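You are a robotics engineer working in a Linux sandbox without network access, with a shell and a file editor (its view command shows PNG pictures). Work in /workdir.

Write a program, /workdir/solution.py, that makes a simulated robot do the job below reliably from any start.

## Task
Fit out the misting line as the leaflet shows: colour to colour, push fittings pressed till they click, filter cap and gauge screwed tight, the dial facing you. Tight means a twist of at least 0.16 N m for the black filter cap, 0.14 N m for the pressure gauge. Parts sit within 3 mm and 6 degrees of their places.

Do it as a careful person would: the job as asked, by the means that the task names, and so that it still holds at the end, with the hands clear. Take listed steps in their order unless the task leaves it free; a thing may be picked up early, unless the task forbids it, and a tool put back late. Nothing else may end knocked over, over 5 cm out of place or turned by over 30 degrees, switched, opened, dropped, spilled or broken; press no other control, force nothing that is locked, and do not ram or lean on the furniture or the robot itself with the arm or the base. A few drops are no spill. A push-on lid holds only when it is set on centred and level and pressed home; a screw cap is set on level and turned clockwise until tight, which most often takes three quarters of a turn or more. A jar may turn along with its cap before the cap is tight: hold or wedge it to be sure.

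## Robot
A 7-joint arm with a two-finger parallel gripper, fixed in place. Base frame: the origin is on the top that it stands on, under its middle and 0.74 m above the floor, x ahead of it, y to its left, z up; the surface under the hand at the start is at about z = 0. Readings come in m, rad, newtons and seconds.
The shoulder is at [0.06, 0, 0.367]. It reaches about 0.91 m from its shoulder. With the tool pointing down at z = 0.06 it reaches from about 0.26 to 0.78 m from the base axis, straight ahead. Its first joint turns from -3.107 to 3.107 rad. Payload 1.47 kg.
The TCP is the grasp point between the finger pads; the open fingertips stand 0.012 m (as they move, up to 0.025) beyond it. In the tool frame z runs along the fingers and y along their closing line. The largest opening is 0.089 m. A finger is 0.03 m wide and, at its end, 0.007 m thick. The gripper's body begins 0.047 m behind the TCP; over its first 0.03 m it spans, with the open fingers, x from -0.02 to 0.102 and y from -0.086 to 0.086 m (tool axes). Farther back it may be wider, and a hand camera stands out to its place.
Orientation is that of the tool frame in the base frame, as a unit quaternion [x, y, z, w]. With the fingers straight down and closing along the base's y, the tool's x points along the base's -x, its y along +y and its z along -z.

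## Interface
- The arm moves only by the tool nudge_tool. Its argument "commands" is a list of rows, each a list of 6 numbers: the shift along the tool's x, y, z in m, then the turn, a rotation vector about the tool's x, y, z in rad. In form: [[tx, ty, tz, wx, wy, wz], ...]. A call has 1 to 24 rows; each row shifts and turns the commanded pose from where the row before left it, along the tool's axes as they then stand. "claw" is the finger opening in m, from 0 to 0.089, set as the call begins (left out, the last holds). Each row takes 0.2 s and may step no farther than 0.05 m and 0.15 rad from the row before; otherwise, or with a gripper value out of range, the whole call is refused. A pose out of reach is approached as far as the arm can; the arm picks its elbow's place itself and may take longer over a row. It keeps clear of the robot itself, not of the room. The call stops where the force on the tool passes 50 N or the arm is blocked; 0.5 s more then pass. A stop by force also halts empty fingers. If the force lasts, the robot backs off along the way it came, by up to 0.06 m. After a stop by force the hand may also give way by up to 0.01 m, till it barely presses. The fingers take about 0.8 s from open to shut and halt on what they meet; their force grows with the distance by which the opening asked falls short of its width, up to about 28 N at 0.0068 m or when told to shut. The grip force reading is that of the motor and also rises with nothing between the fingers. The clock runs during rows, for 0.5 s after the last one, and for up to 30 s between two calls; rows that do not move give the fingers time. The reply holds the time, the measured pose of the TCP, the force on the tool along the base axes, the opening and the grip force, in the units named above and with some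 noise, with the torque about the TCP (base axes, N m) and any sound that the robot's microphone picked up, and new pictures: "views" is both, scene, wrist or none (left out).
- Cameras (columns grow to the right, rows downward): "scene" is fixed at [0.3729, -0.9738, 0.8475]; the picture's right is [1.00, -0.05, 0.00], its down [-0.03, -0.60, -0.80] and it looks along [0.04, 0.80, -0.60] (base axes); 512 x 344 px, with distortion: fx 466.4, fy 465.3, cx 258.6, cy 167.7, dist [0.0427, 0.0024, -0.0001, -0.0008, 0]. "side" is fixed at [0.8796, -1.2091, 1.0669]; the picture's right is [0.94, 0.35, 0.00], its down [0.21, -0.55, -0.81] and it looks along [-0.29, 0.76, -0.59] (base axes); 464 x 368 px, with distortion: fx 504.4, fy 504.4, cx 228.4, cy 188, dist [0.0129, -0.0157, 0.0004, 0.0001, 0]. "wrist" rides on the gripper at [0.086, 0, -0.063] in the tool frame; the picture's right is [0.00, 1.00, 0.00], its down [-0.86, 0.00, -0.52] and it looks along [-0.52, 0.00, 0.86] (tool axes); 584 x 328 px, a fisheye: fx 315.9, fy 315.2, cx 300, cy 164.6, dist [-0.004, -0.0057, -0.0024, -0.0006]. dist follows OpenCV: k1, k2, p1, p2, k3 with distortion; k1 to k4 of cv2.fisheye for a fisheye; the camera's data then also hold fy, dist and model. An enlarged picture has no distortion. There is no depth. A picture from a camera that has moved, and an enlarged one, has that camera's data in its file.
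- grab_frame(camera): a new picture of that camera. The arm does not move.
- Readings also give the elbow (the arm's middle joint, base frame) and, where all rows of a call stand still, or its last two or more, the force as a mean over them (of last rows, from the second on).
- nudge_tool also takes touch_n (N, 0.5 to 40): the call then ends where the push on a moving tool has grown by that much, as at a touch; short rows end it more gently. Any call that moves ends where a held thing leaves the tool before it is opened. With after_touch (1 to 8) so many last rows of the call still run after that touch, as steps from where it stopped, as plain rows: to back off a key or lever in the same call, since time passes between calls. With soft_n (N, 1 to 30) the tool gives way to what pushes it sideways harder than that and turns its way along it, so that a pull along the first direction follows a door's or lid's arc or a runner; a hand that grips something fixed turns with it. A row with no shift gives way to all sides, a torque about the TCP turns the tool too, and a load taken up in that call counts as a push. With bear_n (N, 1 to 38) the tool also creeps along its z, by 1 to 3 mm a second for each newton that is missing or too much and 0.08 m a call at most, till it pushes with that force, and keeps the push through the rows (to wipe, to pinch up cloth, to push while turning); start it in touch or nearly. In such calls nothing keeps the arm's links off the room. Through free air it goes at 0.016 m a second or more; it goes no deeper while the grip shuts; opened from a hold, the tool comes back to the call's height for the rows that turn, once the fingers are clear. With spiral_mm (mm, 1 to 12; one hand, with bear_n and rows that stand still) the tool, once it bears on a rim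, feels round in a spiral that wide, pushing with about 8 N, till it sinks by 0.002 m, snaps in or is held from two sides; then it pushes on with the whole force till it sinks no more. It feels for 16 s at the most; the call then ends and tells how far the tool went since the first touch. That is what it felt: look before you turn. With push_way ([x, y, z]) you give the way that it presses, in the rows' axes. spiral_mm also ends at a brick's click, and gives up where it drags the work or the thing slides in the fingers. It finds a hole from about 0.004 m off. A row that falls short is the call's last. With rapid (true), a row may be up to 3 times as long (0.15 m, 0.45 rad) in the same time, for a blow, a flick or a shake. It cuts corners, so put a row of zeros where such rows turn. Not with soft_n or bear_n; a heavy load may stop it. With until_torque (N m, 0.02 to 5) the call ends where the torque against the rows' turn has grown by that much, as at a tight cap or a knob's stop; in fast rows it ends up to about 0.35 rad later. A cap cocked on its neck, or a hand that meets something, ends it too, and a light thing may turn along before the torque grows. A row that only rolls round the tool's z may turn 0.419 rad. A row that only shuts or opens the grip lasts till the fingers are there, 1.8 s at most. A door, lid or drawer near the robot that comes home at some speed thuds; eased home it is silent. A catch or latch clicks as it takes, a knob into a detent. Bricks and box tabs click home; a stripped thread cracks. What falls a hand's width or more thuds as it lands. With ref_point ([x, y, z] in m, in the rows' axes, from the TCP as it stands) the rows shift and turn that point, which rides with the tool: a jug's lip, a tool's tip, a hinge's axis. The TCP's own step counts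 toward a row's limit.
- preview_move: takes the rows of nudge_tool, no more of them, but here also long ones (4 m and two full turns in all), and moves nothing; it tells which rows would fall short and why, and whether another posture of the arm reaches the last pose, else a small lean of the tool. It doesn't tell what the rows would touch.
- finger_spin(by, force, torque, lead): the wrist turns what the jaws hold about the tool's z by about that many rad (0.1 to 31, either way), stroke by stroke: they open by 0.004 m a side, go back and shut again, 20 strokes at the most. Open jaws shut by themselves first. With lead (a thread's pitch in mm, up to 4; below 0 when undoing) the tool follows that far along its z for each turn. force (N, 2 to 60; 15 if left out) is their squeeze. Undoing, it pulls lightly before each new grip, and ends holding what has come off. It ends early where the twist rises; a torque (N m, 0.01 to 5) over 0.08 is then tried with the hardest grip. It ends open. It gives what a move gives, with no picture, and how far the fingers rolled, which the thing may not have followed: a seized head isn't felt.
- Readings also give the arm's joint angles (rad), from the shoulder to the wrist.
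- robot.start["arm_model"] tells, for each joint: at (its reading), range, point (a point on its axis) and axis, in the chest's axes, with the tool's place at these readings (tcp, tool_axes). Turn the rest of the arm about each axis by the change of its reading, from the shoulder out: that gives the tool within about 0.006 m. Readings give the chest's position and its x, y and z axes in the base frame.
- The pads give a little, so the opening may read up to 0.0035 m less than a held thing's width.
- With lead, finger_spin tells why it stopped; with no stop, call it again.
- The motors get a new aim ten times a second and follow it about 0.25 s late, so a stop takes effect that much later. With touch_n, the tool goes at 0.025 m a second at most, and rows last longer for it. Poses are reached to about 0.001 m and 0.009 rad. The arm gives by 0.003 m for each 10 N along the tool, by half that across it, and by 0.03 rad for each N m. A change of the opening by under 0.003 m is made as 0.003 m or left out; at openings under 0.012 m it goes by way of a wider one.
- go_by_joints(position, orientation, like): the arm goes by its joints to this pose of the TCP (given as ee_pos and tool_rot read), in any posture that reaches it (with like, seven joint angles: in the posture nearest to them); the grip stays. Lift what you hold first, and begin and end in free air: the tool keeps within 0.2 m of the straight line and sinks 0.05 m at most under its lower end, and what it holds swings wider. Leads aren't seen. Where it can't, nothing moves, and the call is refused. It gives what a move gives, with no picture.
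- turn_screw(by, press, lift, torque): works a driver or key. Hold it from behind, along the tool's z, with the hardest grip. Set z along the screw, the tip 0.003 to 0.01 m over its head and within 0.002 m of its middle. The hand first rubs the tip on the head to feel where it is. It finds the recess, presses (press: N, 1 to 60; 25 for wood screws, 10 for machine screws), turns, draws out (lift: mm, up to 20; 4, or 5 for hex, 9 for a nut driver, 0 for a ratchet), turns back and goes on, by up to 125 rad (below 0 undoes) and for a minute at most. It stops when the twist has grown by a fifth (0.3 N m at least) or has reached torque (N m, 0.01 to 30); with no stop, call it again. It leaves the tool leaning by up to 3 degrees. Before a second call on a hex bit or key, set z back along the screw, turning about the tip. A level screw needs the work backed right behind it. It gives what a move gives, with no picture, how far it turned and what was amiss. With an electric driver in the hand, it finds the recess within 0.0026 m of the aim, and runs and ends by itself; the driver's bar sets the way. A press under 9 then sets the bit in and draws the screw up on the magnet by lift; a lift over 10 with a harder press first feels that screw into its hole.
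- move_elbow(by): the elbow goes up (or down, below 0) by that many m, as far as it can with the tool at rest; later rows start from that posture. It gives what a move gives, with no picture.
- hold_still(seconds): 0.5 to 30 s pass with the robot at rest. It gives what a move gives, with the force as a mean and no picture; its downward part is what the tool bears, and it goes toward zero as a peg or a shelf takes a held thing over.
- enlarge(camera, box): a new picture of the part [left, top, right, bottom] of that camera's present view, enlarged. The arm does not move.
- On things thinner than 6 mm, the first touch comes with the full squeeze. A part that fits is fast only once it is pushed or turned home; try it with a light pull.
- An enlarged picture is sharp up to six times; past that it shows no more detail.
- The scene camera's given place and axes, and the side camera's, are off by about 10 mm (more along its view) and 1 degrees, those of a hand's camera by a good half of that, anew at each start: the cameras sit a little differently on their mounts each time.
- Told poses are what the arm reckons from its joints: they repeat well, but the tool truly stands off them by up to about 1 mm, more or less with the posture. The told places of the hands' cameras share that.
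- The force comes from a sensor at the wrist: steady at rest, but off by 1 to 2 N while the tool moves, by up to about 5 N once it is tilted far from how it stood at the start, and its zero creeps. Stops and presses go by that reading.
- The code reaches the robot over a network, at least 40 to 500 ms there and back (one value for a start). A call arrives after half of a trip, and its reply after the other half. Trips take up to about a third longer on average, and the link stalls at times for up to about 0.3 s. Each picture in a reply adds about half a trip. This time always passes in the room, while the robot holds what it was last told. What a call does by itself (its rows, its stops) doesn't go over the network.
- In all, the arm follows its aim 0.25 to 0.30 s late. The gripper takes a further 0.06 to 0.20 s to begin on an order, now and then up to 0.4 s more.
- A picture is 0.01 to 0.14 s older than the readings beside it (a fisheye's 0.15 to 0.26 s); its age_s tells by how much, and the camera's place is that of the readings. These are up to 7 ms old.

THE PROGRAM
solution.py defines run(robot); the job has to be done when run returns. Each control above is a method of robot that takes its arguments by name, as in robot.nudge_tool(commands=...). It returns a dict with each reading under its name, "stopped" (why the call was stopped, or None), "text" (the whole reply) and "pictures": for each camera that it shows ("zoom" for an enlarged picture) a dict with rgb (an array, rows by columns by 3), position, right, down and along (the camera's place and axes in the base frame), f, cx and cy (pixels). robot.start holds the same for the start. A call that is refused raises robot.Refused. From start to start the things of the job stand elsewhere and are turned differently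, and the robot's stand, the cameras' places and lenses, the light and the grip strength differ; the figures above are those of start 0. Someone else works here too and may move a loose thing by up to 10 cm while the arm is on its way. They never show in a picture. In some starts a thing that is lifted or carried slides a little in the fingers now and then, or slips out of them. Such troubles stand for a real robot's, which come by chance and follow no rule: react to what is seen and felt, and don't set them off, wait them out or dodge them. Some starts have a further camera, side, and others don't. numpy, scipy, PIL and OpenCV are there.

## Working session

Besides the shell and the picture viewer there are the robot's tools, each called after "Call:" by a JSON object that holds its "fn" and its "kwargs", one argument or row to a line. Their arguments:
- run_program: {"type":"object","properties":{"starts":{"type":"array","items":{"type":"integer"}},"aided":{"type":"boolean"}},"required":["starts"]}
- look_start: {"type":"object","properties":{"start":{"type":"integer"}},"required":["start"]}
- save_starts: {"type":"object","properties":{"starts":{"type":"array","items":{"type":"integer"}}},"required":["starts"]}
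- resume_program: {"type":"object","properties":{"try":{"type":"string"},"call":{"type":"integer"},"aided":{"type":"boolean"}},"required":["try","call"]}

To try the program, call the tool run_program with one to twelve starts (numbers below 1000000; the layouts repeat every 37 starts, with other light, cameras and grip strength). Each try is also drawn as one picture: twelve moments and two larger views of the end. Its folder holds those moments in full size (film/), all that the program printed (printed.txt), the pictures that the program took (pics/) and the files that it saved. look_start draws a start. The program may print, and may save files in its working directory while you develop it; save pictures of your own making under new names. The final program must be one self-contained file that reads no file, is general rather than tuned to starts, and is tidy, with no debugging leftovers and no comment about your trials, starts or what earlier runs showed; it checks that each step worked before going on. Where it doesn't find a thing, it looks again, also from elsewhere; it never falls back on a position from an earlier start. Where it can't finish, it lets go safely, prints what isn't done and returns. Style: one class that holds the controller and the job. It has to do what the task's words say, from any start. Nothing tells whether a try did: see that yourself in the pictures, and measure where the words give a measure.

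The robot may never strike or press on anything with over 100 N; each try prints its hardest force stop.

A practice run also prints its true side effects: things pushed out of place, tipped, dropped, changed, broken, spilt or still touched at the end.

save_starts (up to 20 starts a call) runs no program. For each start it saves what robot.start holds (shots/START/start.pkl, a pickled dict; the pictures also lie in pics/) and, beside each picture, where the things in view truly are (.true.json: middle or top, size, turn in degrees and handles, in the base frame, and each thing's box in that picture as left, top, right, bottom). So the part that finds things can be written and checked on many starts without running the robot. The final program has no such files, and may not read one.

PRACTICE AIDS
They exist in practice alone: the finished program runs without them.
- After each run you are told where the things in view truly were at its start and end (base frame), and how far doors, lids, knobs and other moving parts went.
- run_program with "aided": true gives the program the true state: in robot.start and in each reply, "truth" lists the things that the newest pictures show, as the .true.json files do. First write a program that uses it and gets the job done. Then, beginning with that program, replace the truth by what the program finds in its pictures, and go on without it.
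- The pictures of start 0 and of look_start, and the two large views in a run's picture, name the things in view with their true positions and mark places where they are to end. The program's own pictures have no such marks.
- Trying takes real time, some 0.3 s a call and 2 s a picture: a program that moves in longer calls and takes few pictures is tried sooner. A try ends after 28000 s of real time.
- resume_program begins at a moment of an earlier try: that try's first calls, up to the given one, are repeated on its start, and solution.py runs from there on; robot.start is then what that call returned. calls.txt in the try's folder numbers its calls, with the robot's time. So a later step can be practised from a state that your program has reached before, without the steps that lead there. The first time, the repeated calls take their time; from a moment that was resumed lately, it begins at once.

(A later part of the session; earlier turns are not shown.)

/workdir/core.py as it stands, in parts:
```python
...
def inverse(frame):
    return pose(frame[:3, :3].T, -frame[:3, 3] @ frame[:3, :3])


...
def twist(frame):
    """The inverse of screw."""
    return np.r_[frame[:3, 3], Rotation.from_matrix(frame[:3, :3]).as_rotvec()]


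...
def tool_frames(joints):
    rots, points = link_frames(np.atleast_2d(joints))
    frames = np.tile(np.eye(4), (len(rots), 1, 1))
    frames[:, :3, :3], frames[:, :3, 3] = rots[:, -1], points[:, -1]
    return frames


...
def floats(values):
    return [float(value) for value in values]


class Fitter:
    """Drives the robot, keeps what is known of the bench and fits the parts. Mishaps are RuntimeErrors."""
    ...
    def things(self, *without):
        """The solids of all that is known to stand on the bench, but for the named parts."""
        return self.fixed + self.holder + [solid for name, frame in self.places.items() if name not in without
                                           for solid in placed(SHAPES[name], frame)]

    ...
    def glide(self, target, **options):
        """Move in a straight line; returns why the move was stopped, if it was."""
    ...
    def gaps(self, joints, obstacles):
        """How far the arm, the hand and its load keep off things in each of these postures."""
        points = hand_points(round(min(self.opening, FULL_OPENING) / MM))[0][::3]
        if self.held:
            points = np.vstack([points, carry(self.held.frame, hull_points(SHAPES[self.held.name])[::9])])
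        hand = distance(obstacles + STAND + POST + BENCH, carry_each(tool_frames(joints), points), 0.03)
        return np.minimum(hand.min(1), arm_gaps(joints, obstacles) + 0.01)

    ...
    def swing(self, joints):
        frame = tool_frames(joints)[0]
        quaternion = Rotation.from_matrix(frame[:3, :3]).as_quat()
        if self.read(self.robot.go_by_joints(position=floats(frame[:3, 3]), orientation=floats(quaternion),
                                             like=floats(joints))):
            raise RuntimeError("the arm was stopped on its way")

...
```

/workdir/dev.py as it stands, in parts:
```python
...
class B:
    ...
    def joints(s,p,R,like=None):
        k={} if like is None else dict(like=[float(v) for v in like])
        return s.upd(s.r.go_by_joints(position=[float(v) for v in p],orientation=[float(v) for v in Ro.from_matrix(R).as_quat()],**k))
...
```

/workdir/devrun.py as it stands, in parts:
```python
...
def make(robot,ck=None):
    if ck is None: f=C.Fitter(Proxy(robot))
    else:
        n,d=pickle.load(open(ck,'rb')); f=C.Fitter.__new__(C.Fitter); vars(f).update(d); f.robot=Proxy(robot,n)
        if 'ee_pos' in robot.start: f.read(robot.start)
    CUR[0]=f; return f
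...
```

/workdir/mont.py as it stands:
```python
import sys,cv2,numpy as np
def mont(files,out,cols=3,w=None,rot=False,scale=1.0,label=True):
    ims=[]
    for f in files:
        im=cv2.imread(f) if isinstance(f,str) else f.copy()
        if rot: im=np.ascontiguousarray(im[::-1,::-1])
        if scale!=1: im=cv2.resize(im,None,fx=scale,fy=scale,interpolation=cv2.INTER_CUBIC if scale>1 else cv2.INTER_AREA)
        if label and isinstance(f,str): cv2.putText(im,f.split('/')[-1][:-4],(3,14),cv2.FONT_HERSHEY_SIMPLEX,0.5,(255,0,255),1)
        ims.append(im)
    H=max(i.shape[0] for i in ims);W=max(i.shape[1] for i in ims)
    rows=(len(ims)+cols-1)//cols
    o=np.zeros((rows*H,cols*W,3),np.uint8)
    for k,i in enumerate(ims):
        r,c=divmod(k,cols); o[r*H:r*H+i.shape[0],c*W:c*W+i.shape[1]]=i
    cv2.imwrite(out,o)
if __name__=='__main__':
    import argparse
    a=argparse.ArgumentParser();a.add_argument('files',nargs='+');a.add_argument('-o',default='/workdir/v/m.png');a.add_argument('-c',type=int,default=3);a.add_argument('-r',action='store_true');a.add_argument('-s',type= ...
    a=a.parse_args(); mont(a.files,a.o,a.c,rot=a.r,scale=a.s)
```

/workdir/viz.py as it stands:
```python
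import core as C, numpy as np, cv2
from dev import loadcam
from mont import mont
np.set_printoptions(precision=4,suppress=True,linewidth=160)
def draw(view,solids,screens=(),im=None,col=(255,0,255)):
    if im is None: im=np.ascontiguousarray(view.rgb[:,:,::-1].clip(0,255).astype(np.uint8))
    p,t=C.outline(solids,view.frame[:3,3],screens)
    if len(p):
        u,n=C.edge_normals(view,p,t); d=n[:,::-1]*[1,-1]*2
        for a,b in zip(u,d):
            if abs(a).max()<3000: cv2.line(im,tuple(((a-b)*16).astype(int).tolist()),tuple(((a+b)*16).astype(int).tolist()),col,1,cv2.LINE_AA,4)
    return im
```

```bash
cd /workdir && sed -n '/> lower knob/,/! pick/p' runs/020_start1/log.txt | cut -c1-230 | head -70
```

```text
> lower knob
  #150 t286 nudge {'bear_n': 9, 'spiral_mm': 2, 'push_way': [-0.25692815124621715, 0.008302780461363346, 0.9663948411150649], 'sum': [0.0, 0.0, 0.0, 0.0, 0.0, 0.0]} [235.4 164.1  92.1] F [-0.59, 1.22, 6.8] [0.06, 0.09, -0.02] op 0
< lower 17.8s (robot 17.8s)
  #151 t288 nudge {'claw': 0.051, 'sum': [0.0, 0.0, 0.0, 0.0, 0.0, 0.0]} [235.2 164.1  92.1] F [0.5, -0.23, -0.58] [0.0, 0.08, -0.01] op 0.0512  
  #152 t291 nudge {'touch_n': 8, 'sum': [9.9, -0.2, -38.7, 0.0, 0.0, 0.0]} [235.4 161.6 129.7] F [0.6, -0.2, -0.5] [0.0, 0.08, -0.02] op 0.0512  
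> press knob 42
> hover knob 0.049261125817660664 0
> travel
  #153 t292 nudge {'sum': [15.5, -0.4, -58.0, 0.0, 0.0, 0.0]} [235.  161.1 189.6] F [0.5, 0.0, -0.8] [-0.04, 0.06, -0.02] op 0.0512  
> route
  #154 t294 go_by {'q': [0.044, 0.126, 0.771, 2.536, 2.969, -0.525, -0.014], 'dq': 0.03} [234.4 164.6 147.7] F [0.2, 0.2, 0.0] [-0.04, 0.05, 0.02] op 0.0512  
  #155 t295 nudge {'sum': [0.1, -0.5, -0.1, 0.9, -1.8, -3.7]} [234.7 164.5 148.2] F [0.6, 0.2, -0.2] [-0.03, 0.09, 0.01] op 0.0512  
  #156 t297 nudge {'claw': 0.0, 'sum': [0.0, 0.0, 0.0, 0.0, 0.0, 0.0]} [235.1 164.5 148. ] F [0.78, 0.38, -0.36] [-0.07, 0.12, 0.0] op 0.0  
< hover 3.4s (robot 3.3s)
  #157 t299 nudge {'touch_n': 5, 'sum': [0.4, 0.1, 35.7, 0.0, -0.0, 8.0]} [234.5 163.7 112.3] F [0.7, -0.1, 0.1] [0.0, 0.09, 0.01] op 0.0  
  #158 t301 nudge {'touch_n': 5, 'sum': [-0.6, 0.0, -0.0, -0.0, -0.0, -1.9]} [235.7 163.7 112.2] F [0.8, 0.1, -0.5] [-0.02, 0.1, 0.01] op 0.0  
  #159 t302 nudge {'touch_n': 5, 'sum': [0.0, 1.0, -0.1, -0.9, 1.8, -1.9]} [234.2 164.8 112.5] F [0.7, 0.0, -0.3] [-0.02, 0.1, 0.01] op 0.0  
  #160 t303 nudge {'touch_n': 5, 'sum': [0.1, -0.8, 0.2, -0.0, -0.0, -1.9]} [235.6 163.9 112.3] F [0.4, 0.2, -0.3] [-0.04, 0.05, 0.02] op 0.0  
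  #161 t305 nudge {'sum': [0.0, 0.0, 0.0, 0.0, 0.0, 0.0]} [235.6 163.9 112.3] F [0.51, 0.17, -0.34] [-0.04, 0.07, 0.01] op 0.0  
  #162 t306 nudge {'touch_n': 2, 'sum': [0.1, 0.8, 4.5, -0.0, -0.0, -1.9]} [234.1 164.6 108.2] F [0.4, 0.1, -0.2] [0.0, 0.09, 0.0] op 0.0 stopped in row 2: the force on the tool changed by as much as was asked; the commanded pose 
  #163 t308 nudge {'sum': [0.0, 0.0, 1.0, 0.0, 0.0, 0.0]} [234.3 164.6 108.2] F [0.46, -0.16, 2.84] [0.0, 0.1, 0.0] op 0.0  
  #164 t309 nudge {'sum': [0.0, -0.0, 1.0, 0.0, 0.0, 0.0]} [234.5 164.9 108.1] F [0.07, -0.49, 6.14] [-0.04, 0.1, 0.0] op 0.0  
  #165 t310 nudge {'sum': [0.1, 0.0, 1.0, 0.0, 0.0, 0.0]} [234.5 164.9 108.1] F [0.39, 0.43, 9.2] [0.01, 0.09, 0.0] op 0.0  
  #166 t312 nudge {'sum': [-0.0, 0.0, 1.0, 0.0, 0.0, 0.0]} [234.5 165.4 108. ] F [0.67, -0.99, 12.46] [-0.08, 0.12, 0.0] op 0.0  
  #167 t314 nudge {'sum': [0.1, -0.1, 1.0, 0.0, 0.0, 0.0]} [234.5 165.4 108. ] F [-0.29, -0.23, 15.98] [-0.05, 0.11, 0.01] op 0.0  
  #168 t315 nudge {'sum': [0.1, 0.0, 1.0, 0.0, 0.0, 0.0]} [234.5 165.4 107.9] F [-0.83, -0.54, 19.43] [-0.07, 0.12, 0.0] op 0.0  
  #169 t316 nudge {'sum': [0.1, 0.1, 1.0, 0.0, 0.0, 0.0]} [234.6 165.4 107.9] F [-1.3, -0.94, 22.84] [-0.05, 0.17, 0.0] op 0.0  
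  #170 t318 nudge {'sum': [0.2, 0.1, 1.0, 0.0, 0.0, 0.0]} [234.1 165.1 106.8] F [-1.89, -1.15, 23.57] [-0.03, 0.16, -0.01] op 0.0  {'heard': 'snap'}
  #171 t319 nudge {'sum': [0.0, -0.1, -30.0, 0.0, 0.0, 0.0]} [234.3 164.4 129.7] F [0.3, 0.2, -0.5] [-0.05, 0.04, 0.0] op 0.0  
< press 21.4s (robot 21.3s)
> fetch bung
> pick bung
  #172 t329 nudge {'claw': 0.0366, 'sum': [0.0, 0.0, 0.0, 0.0, 0.0, 0.0]} [234.3 164.4 129.6] F [0.06, 0.0, -0.53] [-0.03, 0.02, -0.01] op 0.0368  
> travel
> route
  #173 t330 go_by {'q': [0.192, 0.267, 0.579, 2.555, 2.892, -0.637, 0.208], 'dq': 0.02} [199.8 108.3 128.6] F [0.7, 0.1, -0.3] [-0.02, 0.1, 0.0] op 0.0368  
  #174 t332 nudge {'sum': [-10.0, -0.3, 38.5, 1.6, 4.4, 1.4]} [199.5 107.4  88.7] F [0.7, -0.2, -0.8] [0.01, 0.12, -0.02] op 0.0368  
> scan
  #175 grab_frame 
  #176 enlarge [239, 144, 350, 255]
    fit bung m0.95 p0.96 s0.93 [195.5 106.4   0.1] [-0.     0.004  1.   ]
  #177 t335 nudge {'touch_n': 6, 'sum': [-7.1, 2.4, 18.7, -0.7, -4.0, 2.1]} [199.7 110.8  69.1] F [0.3, -0.1, -0.4] [0.0, 0.05, -0.01] op 0.0368  
  #178 t337 nudge {'touch_n': 6, 'sum': [-7.3, 0.2, 29.4, -0.7, -4.0, 2.1]} [199.3 110.4  38.8] F [0.4, -0.3, -0.8] [0.02, 0.07, 0.0] op 0.0368  
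  #179 t339 nudge {'claw': 0.0, 'sum': [0.0, 0.0, 0.0, 0.0, 0.0, 0.0]} [199.1 110.2  38.7] F [0.39, -0.37, -0.81] [0.02, 0.06, 0.0] op 0.0  
  #180 t340 nudge {'claw': 0.0366, 'sum': [0.0, 0.0, 0.0, 0.0, 0.0, 0.0]} [199.1 110.2  38.7] F [0.41, -0.37, -0.78] [0.04, 0.07, 0.0] op 0.0368  
! pick the grip on the bung failed
```

```bash
cd /workdir && sed -n '/! pick the grip/,$p' runs/020_start1/log.txt | cut -c1-200 | grep -v "^>\|^<" | head -50; cat > solution.py <<'E'
import sys; sys.path.insert(0,'/workdir')
from devrun import *
from core import *
def run(robot):
    f=make(robot,'/workdir/runs/020_start0/ck_found.pkl')
    q0=f.joints.copy(); print(q0)
    q1=np.array([-0.55,0.03,0.96,2.38,2.24,-0.27,0.47])
    def tryq(q):
        try: f.swing(q); print('ok',q,f.joints); f.swing(q0)
        except robot.Refused as e: print('ref',q,e)
    for t in (0.3,0.6,0.8,1,1.3,1.8): tryq(q0+t*(q1-q0))
    for j in range(7):
        q=q1.copy(); q[j]=q0[j]; tryq(q)
E
```

```text
! pick the grip on the bung failed
! fetch the grip on the bung failed
  #181 t347 nudge {'claw': 0.0366, 'sum': [0.0, 0.0, 0.0, 0.0, 0.0, 0.0]} [199.1 110.2  38.7] F [0.4, -0.46, -0.73] [0.05, 0.06, 0.0] op 0.0368  
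  #182 t349 nudge {'sum': [26.0, -0.0, -96.6, 0.0, 0.0, 0.0]} [198.3 110.1 138.7] F [0.2, -0.7, -0.7] [0.09, 0.05, -0.03] op 0.0368  
  #183 t350 go_by {'q': [0.164, 0.281, 0.623, 2.548, 2.871, -0.646, 0.25], 'dq': 0.06} [199.3 110.6 128.3] F [0.6, -0.6, -0.6] [0.05, 0.1, -0.03] op 0.0368  
  #184 t352 nudge {'sum': [-10.0, -0.0, 38.2, 4.2, 2.1, -4.4]} [198.6 110.   89.2] F [0.4, -0.5, -0.5] [0.06, 0.07, -0.02] op 0.0368  
  #185 grab_frame 
  #186 enlarge [239, 144, 350, 255]
    fit bung m0.00 p0.00 s0.00 [195.5 106.4   0.1] [-0.     0.004  1.   ]
  #187 enlarge [106, 0, 363, 257]
    fit bung m0.55 p0.71 s0.40 [170.8  42.   -0. ] [-0.001 -0.     1.   ]
  #188 enlarge [180, 27, 297, 144]
    fit bung m0.61 p0.71 s0.49 [170.9  41.9   0. ] [-0.001 -0.001  1.   ]
! pick the bung is not where it was
! fetch the bung is not where it was
  #189 t362 nudge {'claw': 0.0366, 'sum': [0.0, 0.0, 0.0, 0.0, 0.0, 0.0]} [198.5 110.   89.4] F [0.45, -0.67, -0.7] [0.06, 0.09, -0.03] op 0.0368  
  #190 t363 nudge {'sum': [15.9, -0.5, -57.8, 0.0, 0.0, 0.0]} [198.4 110.1 149.1] F [0.1, -0.3, -0.7] [0.02, 0.02, -0.01] op 0.0368  
  #191 t365 go_by {'q': [0.161, 0.213, 0.518, 2.543, 2.203, -0.735, 0.162], 'dq': 0.02} [352.7  28.  171.1] F [0.1, -1.2, -0.5] [0.11, -0.02, 0.04] op 0.0368  
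  #192 t367 go_by {'q': [0.183, 0.209, 0.396, 2.552, 1.464, -0.764, 0.154], 'dq': 0.01} [497.4  26.1 234.4] F [0.1, -1.4, -0.5] [0.1, -0.03, 0.15] op 0.0368  
  #193 t369 go_by {'q': [0.216, 0.204, 0.26, 2.553, 0.737, -0.792, 0.127], 'dq': 0.01} [585.8  99.4 303.1] F [0.2, -1.2, 0.1] [0.07, 0.02, 0.17] op 0.0368  
  #194 t371 go_by {'q': [0.201, 0.206, 0.176, 2.555, 0.009, -0.824, 0.098], 'dq': 0.05} [589.7 205.9 338.4] F [0.5, -1.3, 0.9] [0.02, 0.12, 0.2] op 0.0368  
  #195 t373 go_by {'q': [0.223, 0.199, 0.058, 2.566, -0.702, -0.846, 0.063], 'dq': 0.06} [511.7 288.5 322.9] F [1.0, -0.9, 0.9] [-0.04, 0.15, 0.2] op 0.0368  
  #196 t375 go_by {'q': [0.227, 0.192, -0.056, 2.566, -1.45, -0.862, 0.059], 'dq': 0.09} [387.  294.3 268.4] F [0.9, -0.7, 0.9] [-0.05, 0.1, 0.13] op 0.0368  
  #197 t376 go_by {'q': [0.279, 0.19, -0.213, 2.56, -2.192, -0.895, 0.051], 'dq': 0.07} [262.3 203.8 209.7] F [0.8, -0.4, 0.7] [-0.02, 0.08, 0.07] op 0.0368  
  #198 t378 go_by {'q': [0.374, 0.185, -0.414, 2.567, -2.909, -0.932, 0.021], 'dq': 0.01} [184.8  38.4 186.5] F [0.8, -0.8, -0.1] [0.1, 0.1, -0.05] op 0.0368  
  #199 t380 nudge {'sum': [-50.2, -0.7, 87.0, 5.4, 1.7, 1.4]} [185.   37.7  85.2] F [0.8, -0.4, 0.0] [0.05, 0.1, -0.01] op 0.0368  
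  #200 grab_frame 
  #201 enlarge [241, 161, 351, 271]
    fit bung m0.59 p0.69 s0.46 [170.2  40.9   0. ] [-0.001 -0.002  1.   ]
  #202 enlarge [239, 160, 349, 270]
    fit bung m0.61 p0.70 s0.49 [170.2  41.    0. ] [-0.001 -0.003  1.   ]
  #203 t384 nudge {'touch_n': 6, 'sum': [-9.0, -0.7, 16.9, -6.6, -2.4, -2.6]} [183.7  36.4  66.3] F [0.7, -0.5, -0.3] [0.06, 0.11, -0.01] op 0.0368  
  #204 t386 nudge {'touch_n': 6, 'sum': [-15.3, 0.7, 26.1, -2.1, 3.3, -1.2]} [183.9  37.7  35.9] F [0.3, -0.5, -0.3] [0.06, 0.06, -0.03] op 0.0368  
  #205 t388 nudge {'touch_n': 6, 'sum': [-0.3, -0.5, -0.3, 2.6, -1.3, 2.2]} [183.9  36.8  36.1] F [0.7, -0.6, -0.2] [0.08, 0.09, -0.03] op 0.0368  
  #206 t389 nudge {'claw': 0.0, 'sum': [0.0, 0.0, 0.0, 0.0, 0.0, 0.0]} [183.9  37.1  36. ] F [0.83, -0.57, -0.23] [0.08, 0.08, -0.03] op 0.0156  
  #207 t391 nudge {'claw': 0.0366, 'sum': [0.0, 0.0, 0.0, 0.0, 0.0, 0.0]} [183.9  37.1  35.9] F [0.79, -0.59, -0.29] [0.06, 0.12, -0.01] op 0.0364  
! pick the grip on the bung failed
! fetch the grip on the bung failed
  #208 t398 nudge {'claw': 0.0366, 'sum': [0.0, 0.0, 0.0, 0.0, 0.0, 0.0]} [183.9  37.1  35.9] F [0.86, -0.69, -0.32] [0.06, 0.11, -0.02] op 0.0364  
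  #209 t400 nudge {'sum': [79.8, -0.1, -138.7, 0.0, 0.0, 0.0]} [183.8  36.6 195.6] F [0.5, -0.4, -0.8] [0.06, 0.11, -0.02] op 0.0364  
  #210 t401 go_by {'q': [0.408, 0.206, -0.452, 2.555, -2.906, -0.932, 0.01], 'dq': 0.03} [188.2  36.4 184.3] F [0.6, -0.3, -0.7] [0.05, 0.11, 0.01] op 0.0364  
  #211 t403 nudge {'sum': [-49.4, -0.4, 87.3, -4.0, 3.6, -1.7]} [186.4  37.1  84.1] F [0.8, -0.3, -0.4] [0.03, 0.13, 0.0] op 0.0364  
  #212 grab_frame 
  #213 enlarge [237, 157, 348, 268]
    fit bung m0.55 p0.65 s0.42 [162.8  36.5   0. ] [ 0.    -0.002  1.   ]
  #214 enlarge [225, 146, 337, 258]
    fit bung m0.57 p0.65 s0.45 [162.9  36.5   0. ] [ 0.001 -0.001  1.   ]
! pick the bung is not where it was
! fetch the bung is not where it was
```

Call:
{"fn": "resume_program", "kwargs": {
  "try": "020_start0",
  "call": 134,
  "aided": true
}}

```text
start 0: the program ran to its end; ended at 218 s after 17 calls; force stops 0; side effects: mist wheel is still touched; picture: runs/021_start0/film.png
truly, at the start (base frame, m): filter screen middle [0.322, 0.163, 0.033], turned -127.0 degrees; black filter cap middle [0.311, 0.347, 0.016], turned 86.0 degrees; pressure gauge middle [0.331, 0.011, 0.021], turned -148.0 degrees; red tap knob middle [0.452, 0.231, 0.013], turned -164.0 degrees; white bung middle [0.333, 0.232, 0.013], turned 130.0 degrees; blue riser middle [0.443, 0.13, 0.046], turned -43.0 degrees; yellow riser middle [0.48, 0.096, 0.056], turned -43.0 degrees; green riser middle [0.407, 0.164, 0.066], turned -43.0 degrees; blue check valve middle [0.429, -0.239, 0.013], turned 124.0 degrees; yellow check valve middle [0.625, -0.143, 0.013], turned -10.0 degrees; green check valve middle [0.545, -0.236, 0.013], turned -113.0 degrees; blue mist nozzle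 middle [0.591, -0.06, 0.009], turned -174.0 degrees; yellow mist nozzle middle [0.71, 0.003, 0.009], turned 9.0 degrees; green mist nozzle middle [0.661, -0.053, 0.009], turned 119.0 degrees; riser holder middle [0.473, 0.103, 0.011], turned -43.0 degrees; misting leaflet middle [0.612, 0.272, 0.133], turned -45.0 degrees
truly, at the end (base frame, m): filter screen middle [0.26, 0.14, 0.055], turned -126.0 degrees; black filter cap middle [0.311, 0.347, 0.016], turned 86.0 degrees; pressure gauge middle [0.331, 0.011, 0.021], turned -148.0 degrees; red tap knob middle [0.595, 0.151, 0.324], turned -65.0 degrees; white bung middle [0.333, 0.232, 0.013], turned 130.0 degrees; blue riser middle [0.443, 0.13, 0.046], turned -43.0 degrees; yellow riser middle [0.48, 0.096, 0.056], turned -43.0 degrees; green riser middle [0.407, 0.164, 0.066], turned -43.0 degrees; blue check valve middle [0.429, -0.239, 0.013], turned 124.0 degrees; yellow check valve middle [0.625, -0.143, 0.013], turned -10.0 degrees; green check valve middle [0.545, -0.236, 0.013], turned -113.0 degrees; blue mist nozzle middle [0.591, -0.06, 0.009], turned -174.0 degrees; yellow mist nozzle middle [0.71, 0.003, 0.009], turned 9.0 degrees; green mist nozzle middle [0.661, -0.053, 0.009], turned 119.0 degrees; misting leaflet middle [0.612, 0.272, 0.133], turned -45.0 degrees; riser holder middle [0.473, 0.103, 0.011], turned -43.0 degrees
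[-0.468 -0.089  0.838  2.337  1.571  0.119  0.056]
ok [-0.4926 -0.0533  0.8746  2.3499  1.7717  0.0023  0.1802] [-0.457 -0.054  0.836  2.351  1.777  0.005  0.171]
ok [-0.5172 -0.0176  0.9112  2.3628  1.9724 -0.1144  0.3044] [-0.435 -0.01   0.831  2.354  1.997 -0.124  0.276]
ref [-0.5336  0.0062  0.9356  2.3714  2.1062 -0.1922  0.3872] it found no way there; nothing moved
ref [-0.55  0.03  0.96  2.38  2.24 -0.27  0.47] it found no way there; nothing moved
ref [-0.5746  0.0657  0.9966  2.3929  2.4407 -0.3867  0.5942] it found no way there; nothing moved
ref [-0.6156  0.1252  1.0576  2.4144  2.7752 -0.5812  0.8012] it found no way there; nothing moved
ref [-0.468  0.03   0.96   2.38   2.24  -0.27   0.47 ] it found no way there; nothing moved
ref [-0.55  -0.089  0.96   2.38   2.24  -0.27   0.47 ] it found no way there; nothing moved
ref [-0.55   0.03   0.838  2.38   2.24  -0.27   0.47 ] it found no way there; nothing moved
ref [-0.55   0.03   0.96   2.337  2.24  -0.27   0.47 ] it found no way there; nothing moved
ok [-0.55   0.03   0.96   2.38   1.571 -0.27   0.47 ] [-0.4    0.028  0.806  2.365  1.625 -0.264  0.421]
ok [-0.55   0.03   0.96   2.38   2.24   0.119  0.47 ] [-0.363  0.023  0.773  2.386  2.222  0.131  0.489]
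ref [-0.55   0.03   0.96   2.38   2.24  -0.27   0.056] it found no way there; nothing moved
```

View /workdir/runs/020_start1/film.png

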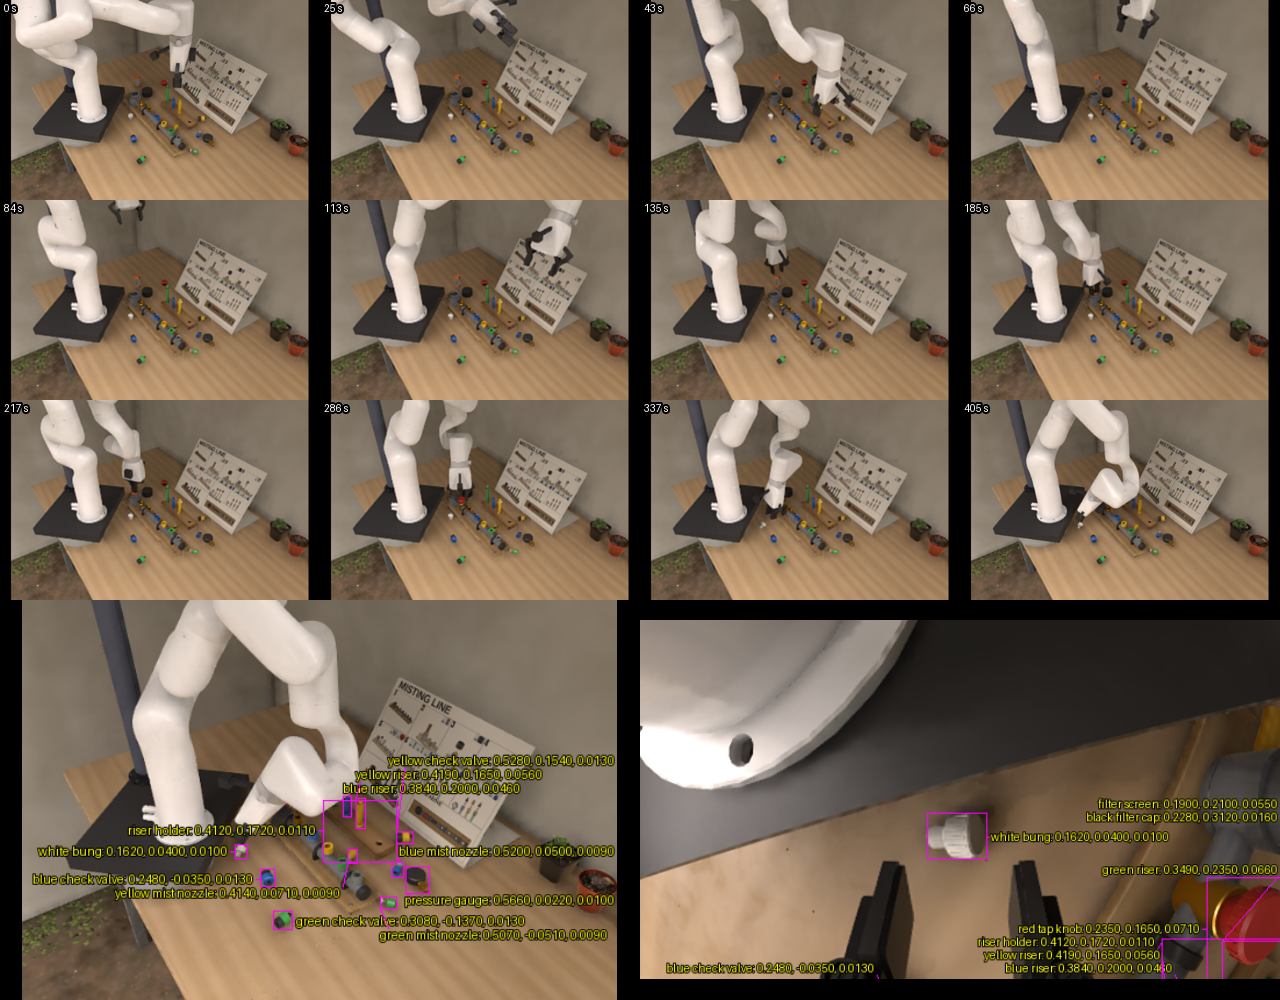

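```bash
cd /workdir && python3 - <<'E'
import core as C,numpy as np,pickle
np.set_printoptions(precision=3,suppress=True,linewidth=200)
n,d=pickle.load(open('runs/020_start0/ck_found.pkl','rb')); f=C.Fitter.__new__(C.Fitter); vars(f).update(d)
q0=np.array([-0.468,-0.089,0.838,2.337,1.571,0.119,0.056]);q1=np.array([-0.55,0.03,0.96,2.38,2.24,-0.27,0.47])
Q=[q0+t*(q1-q0) for t in (0,0.3,0.6,0.8,1,1.3,1.8)]
for j in (4,5):
    q=q1.copy();q[j]=q0[j];Q.append(q)
for q in Q:
    T=C.tool_frames(q)[0]; print(q,T[:3,3],T[:3,2],T[:3,0],f.gaps(q[None],f.things()))
E
ls runs/020_start1/fit_017* runs/020_start1/fit_018* ; python3 mont.py -o v/a.png -c 4 -s 0.6 runs/020_start1/fit_0176* runs/020_start1/fit_018[678]*; grep -n "" runs/021_start0/calls.txt | tail -20 | cut -c1-250
```

```text
[-0.468 -0.089  0.838  2.337  1.571  0.119  0.056] [0.58  0.149 0.337] [ 0.677  0.343 -0.651] [ 0.409 -0.911 -0.054] [0.03]
[-0.493 -0.053  0.875  2.35   1.772  0.002  0.18 ] [0.569 0.122 0.311] [ 0.692  0.25  -0.677] [ 0.117 -0.965 -0.237] [0.03]
[-0.517 -0.018  0.911  2.363  1.972 -0.114  0.304] [0.546 0.097 0.28 ] [ 0.667  0.152 -0.73 ] [-0.2   -0.907 -0.372] [0.03]
[-0.534  0.006  0.936  2.371  2.106 -0.192  0.387] [0.524 0.084 0.259] [ 0.625  0.091 -0.775] [-0.406 -0.81  -0.422] [0.03]
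[-0.55  0.03  0.96  2.38  2.24 -0.27  0.47] [0.497 0.074 0.239] [ 0.563  0.038 -0.826] [-0.595 -0.675 -0.436] [0.03]
[-0.575  0.066  0.997  2.393  2.441 -0.387  0.594] [0.448 0.068 0.211] [ 0.433 -0.018 -0.901] [-0.822 -0.418 -0.387] [0.03]
[-0.616  0.125  1.058  2.414  2.775 -0.581  0.801] [0.352 0.08  0.184] [ 0.14  -0.033 -0.99 ] [-0.988  0.067 -0.142] [0.03]
[-0.55   0.03   0.96   2.38   1.571 -0.27   0.47 ] [0.568 0.071 0.296] [ 0.698  0.032 -0.715] [-0.113 -0.982 -0.153] [0.03]
[-0.55   0.03   0.96   2.38   2.24   0.119  0.47 ] [0.53  0.168 0.253] [ 0.623  0.39  -0.678] [-0.386 -0.6   -0.701] [0.03]
runs/020_start1/fit_0176_077_bung.jpg
runs/020_start1/fit_0186_078_bung.jpg
runs/020_start1/fit_0187_079_bung.jpg
runs/020_start1/fit_0188_080_bung.jpg
123:123 188.2 s grab_frame
124:124 188.4 s enlarge
125:125 190.2 s nudge_tool
126:126 192.3 s nudge_tool
127:127 193.6 s nudge_tool
128:128 195.6 s nudge_tool
129:129 195.7 s enlarge
130:130 197.6 s nudge_tool
131:131 199.4 s go_by_joints
132:132 201.1 s go_by_joints
133:133 202.8 s go_by_joints
134:134 204.9 s go_by_joints
135:135 206.0 s go_by_joints
136:136 207.0 s go_by_joints
137:137 208.3 s go_by_joints
138:138 209.7 s go_by_joints
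139:139 211.9 s go_by_joints
140:140 213.2 s go_by_joints
141:141 215.8 s go_by_joints
142:142 218.3 s go_by_joints
```

View /workdir/v/a.png

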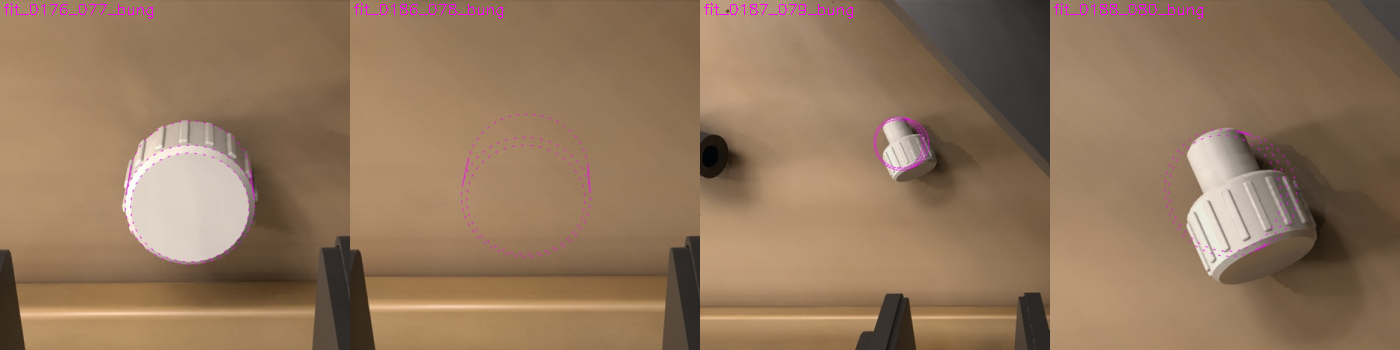

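```bash
cd /workdir && grep go_by runs/020_start1/log.txt | sed -n '28,52p' | cut -c1-110; cat > solution.py <<'E'
import sys; sys.path.insert(0,'/workdir')
from devrun import *
from core import *
def run(robot):
    f=make(robot,'/workdir/runs/020_start0/ck_found.pkl')
    q0=f.joints.copy(); print(q0)
    q1=np.array([-0.55,0.03,0.96,2.38,2.24,-0.27,0.47])
    def tryq(q):
        try: f.swing(q); print('ok',q,f.joints); return True
        except robot.Refused as e: print('ref',q,e)
    for t in (0.6,0.7,0.8,1,1.3,1.8): 
        q=q0+t*(q1-q0)
        if not tryq(q):
            T=tool_frames(q)[0]; s=twist(inverse(f.tool)@T); print(robot.preview_move(commands=[floats(s)])['text'][:300])
            print(f.glide(T),f.joints)
    for t in (1.3,1,0.8,0.6,0): tryq(q0+t*(q1-q0))
E
```

```text
  #70 t129 go_by {'q': [0.635, 0.176, 0.089, 1.939, -0.201, 1.21, 2.183], 'dq': 0.02} [437.2 280.4 281.8] F [0
  #71 t130 go_by {'q': [0.897, -0.014, 0.414, 2.496, 0.028, 0.66, 2.061], 'dq': 0.28} [159.4 382.4 189.9] F [-
  #82 t148 go_by {'q': [0.974, -0.695, 0.045, 2.904, 0.044, 0.944, 1.51], 'dq': 0.04} [189.  210.5 236. ] F [0
  #100 t193 go_by {'q': [1.009, -0.527, 0.003, 3.0, 0.01, 0.681, 0.895], 'dq': 0.03} [188.9 207.1 178.1] F [0.
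  #101 t195 go_by {'q': [1.042, -0.518, -0.031, 3.005, -0.024, 0.658, 0.291], 'dq': 0.03} [188.8 208.8 175.8] 
  #102 t197 go_by {'q': [1.143, -0.504, -0.161, 3.004, -0.126, 0.644, -0.276], 'dq': 0.01} [189.6 210.1 173.1]
  #120 t226 go_by {'q': [0.695, 0.164, 0.33, 2.409, 0.08, 0.332, -0.363], 'dq': 0.01} [303.  416.9 182.7] F [0
  #133 t246 go_by {'q': [0.574, 0.168, 0.463, 2.423, 0.717, 0.037, -0.361], 'dq': 0.02} [356.4 431.3 216. ] F 
  #134 t248 go_by {'q': [0.546, 0.161, 0.492, 2.44, 1.344, -0.229, -0.344], 'dq': 0.05} [407.6 356.4 217.9] F 
  #135 t250 go_by {'q': [0.536, 0.166, 0.517, 2.426, 2.077, -0.513, -0.431], 'dq': 0.06} [371.8 239.9 191.3] F
  #136 t251 go_by {'q': [0.452, 0.173, 0.609, 2.426, 2.747, -0.805, -0.457], 'dq': 0.04} [234.7 164.1 182.8] F
  #154 t294 go_by {'q': [0.044, 0.126, 0.771, 2.536, 2.969, -0.525, -0.014], 'dq': 0.03} [234.4 164.6 147.7] F
  #173 t330 go_by {'q': [0.192, 0.267, 0.579, 2.555, 2.892, -0.637, 0.208], 'dq': 0.02} [199.8 108.3 128.6] F 
  #183 t350 go_by {'q': [0.164, 0.281, 0.623, 2.548, 2.871, -0.646, 0.25], 'dq': 0.06} [199.3 110.6 128.3] F [
  #191 t365 go_by {'q': [0.161, 0.213, 0.518, 2.543, 2.203, -0.735, 0.162], 'dq': 0.02} [352.7  28.  171.1] F 
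  #192 t367 go_by {'q': [0.183, 0.209, 0.396, 2.552, 1.464, -0.764, 0.154], 'dq': 0.01} [497.4  26.1 234.4] F 
  #193 t369 go_by {'q': [0.216, 0.204, 0.26, 2.553, 0.737, -0.792, 0.127], 'dq': 0.01} [585.8  99.4 303.1] F [
  #194 t371 go_by {'q': [0.201, 0.206, 0.176, 2.555, 0.009, -0.824, 0.098], 'dq': 0.05} [589.7 205.9 338.4] F 
  #195 t373 go_by {'q': [0.223, 0.199, 0.058, 2.566, -0.702, -0.846, 0.063], 'dq': 0.06} [511.7 288.5 322.9] F
  #196 t375 go_by {'q': [0.227, 0.192, -0.056, 2.566, -1.45, -0.862, 0.059], 'dq': 0.09} [387.  294.3 268.4] F
  #197 t376 go_by {'q': [0.279, 0.19, -0.213, 2.56, -2.192, -0.895, 0.051], 'dq': 0.07} [262.3 203.8 209.7] F 
  #198 t378 go_by {'q': [0.374, 0.185, -0.414, 2.567, -2.909, -0.932, 0.021], 'dq': 0.01} [184.8  38.4 186.5] 
  #210 t401 go_by {'q': [0.408, 0.206, -0.452, 2.555, -2.906, -0.932, 0.01], 'dq': 0.03} [188.2  36.4 184.3] F
```

Call:
{"fn": "resume_program", "kwargs": {
  "try": "020_start0",
  "call": 134,
  "aided": true
}}

```text
start 0: the program ran to its end; ended at 217 s after 11 calls; force stops 0; side effects: mist wheel is still touched; picture: runs/022_start0/film.png
truly, at the start (base frame, m): filter screen middle [0.322, 0.163, 0.033], turned -127.0 degrees; black filter cap middle [0.311, 0.347, 0.016], turned 86.0 degrees; pressure gauge middle [0.331, 0.011, 0.021], turned -148.0 degrees; red tap knob middle [0.452, 0.231, 0.013], turned -164.0 degrees; white bung middle [0.333, 0.232, 0.013], turned 130.0 degrees; blue riser middle [0.443, 0.13, 0.046], turned -43.0 degrees; yellow riser middle [0.48, 0.096, 0.056], turned -43.0 degrees; green riser middle [0.407, 0.164, 0.066], turned -43.0 degrees; blue check valve middle [0.429, -0.239, 0.013], turned 124.0 degrees; yellow check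 valve middle [0.625, -0.143, 0.013], turned -10.0 degrees; green check valve middle [0.545, -0.236, 0.013], turned -113.0 degrees; blue mist nozzle middle [0.591, -0.06, 0.009], turned -174.0 degrees; yellow mist nozzle middle [0.71, 0.003, 0.009], turned 9.0 degrees; green mist nozzle middle [0.661, -0.053, 0.009], turned 119.0 degrees; riser holder middle [0.473, 0.103, 0.011], turned -43.0 degrees; misting leaflet middle [0.612, 0.272, 0.133], turned -45.0 degrees
truly, at the end (base frame, m): filter screen middle [0.26, 0.14, 0.055], turned -126.0 degrees; black filter cap middle [0.311, 0.347, 0.016], turned 86.0 degrees; pressure gauge middle [0.331, 0.011, 0.021], turned -148.0 degrees; red tap knob middle [0.596, 0.152, 0.325], turned -65.0 degrees; white bung middle [0.333, 0.232, 0.013], turned 130.0 degrees; blue riser middle [0.443, 0.13, 0.046], turned -43.0 degrees; yellow riser middle [0.48, 0.096, 0.056], turned -43.0 degrees; green riser middle [0.407, 0.164, 0.066], turned -43.0 degrees; blue check valve middle [0.429, -0.239, 0.013], turned 124.0 degrees; yellow check valve middle [0.625, -0.143, 0.013], turned -10.0 degrees; green check valve middle [0.545, -0.236, 0.013], turned -113.0 degrees; blue mist nozzle middle [0.591, -0.06, 0.009], turned -174.0 degrees; yellow mist nozzle middle [0.71, 0.003, 0.009], turned 9.0 degrees; green mist nozzle middle [0.661, -0.053, 0.009], turned 119.0 degrees; misting leaflet middle [0.612, 0.272, 0.133], turned -45.0 degrees; riser holder middle [0.473, 0.103, 0.011], turned -43.0 degrees
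[-0.468 -0.089  0.838  2.337  1.571  0.119  0.056]
ok [-0.5172 -0.0176  0.9112  2.3628  1.9724 -0.1144  0.3044] [-0.447 -0.021  0.84   2.368  1.957 -0.108  0.321]
ok [-0.5254 -0.0057  0.9234  2.3671  2.0393 -0.1533  0.3458] [-0.443 -0.005  0.843  2.372  2.012 -0.152  0.375]
ok [-0.5336  0.0062  0.9356  2.3714  2.1062 -0.1922  0.3872] [-0.44   0.002  0.843  2.379  2.082 -0.187  0.412]
ok [-0.55  0.03  0.96  2.38  2.24 -0.27  0.47] [-0.456  0.031  0.853  2.365  2.302 -0.267  0.4  ]
ok [-0.5746  0.0657  0.9966  2.3929  2.4407 -0.3867  0.5942] [-0.443  0.056  0.853  2.388  2.487 -0.379  0.543]
ok [-0.6156  0.1252  1.0576  2.4144  2.7752 -0.5812  0.8012] [-0.583  0.12   1.019  2.412  2.791 -0.579  0.785]
ok [-0.5746  0.0657  0.9966  2.3929  2.4407 -0.3867  0.5942] [-0.559  0.066  0.983  2.395  2.436 -0.386  0.6  ]
ok [-0.55  0.03  0.96  2.38  2.24 -0.27  0.47] [-0.557  0.038  0.967  2.368  2.257 -0.281  0.449]
ok [-0.5336  0.0062  0.9356  2.3714  2.1062 -0.1922  0.3872] [-0.541  0.002  0.946  2.379  2.082 -0.188  0.421]
ok [-0.5172 -0.0176  0.9112  2.3628  1.9724 -0.1144  0.3044] [-0.536 -0.017  0.934  2.363  1.965 -0.117  0.311]
ok [-0.468 -0.089  0.838  2.337  1.571  0.119  0.056] [-0.518 -0.094  0.887  2.335  1.597  0.124  0.033]
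```

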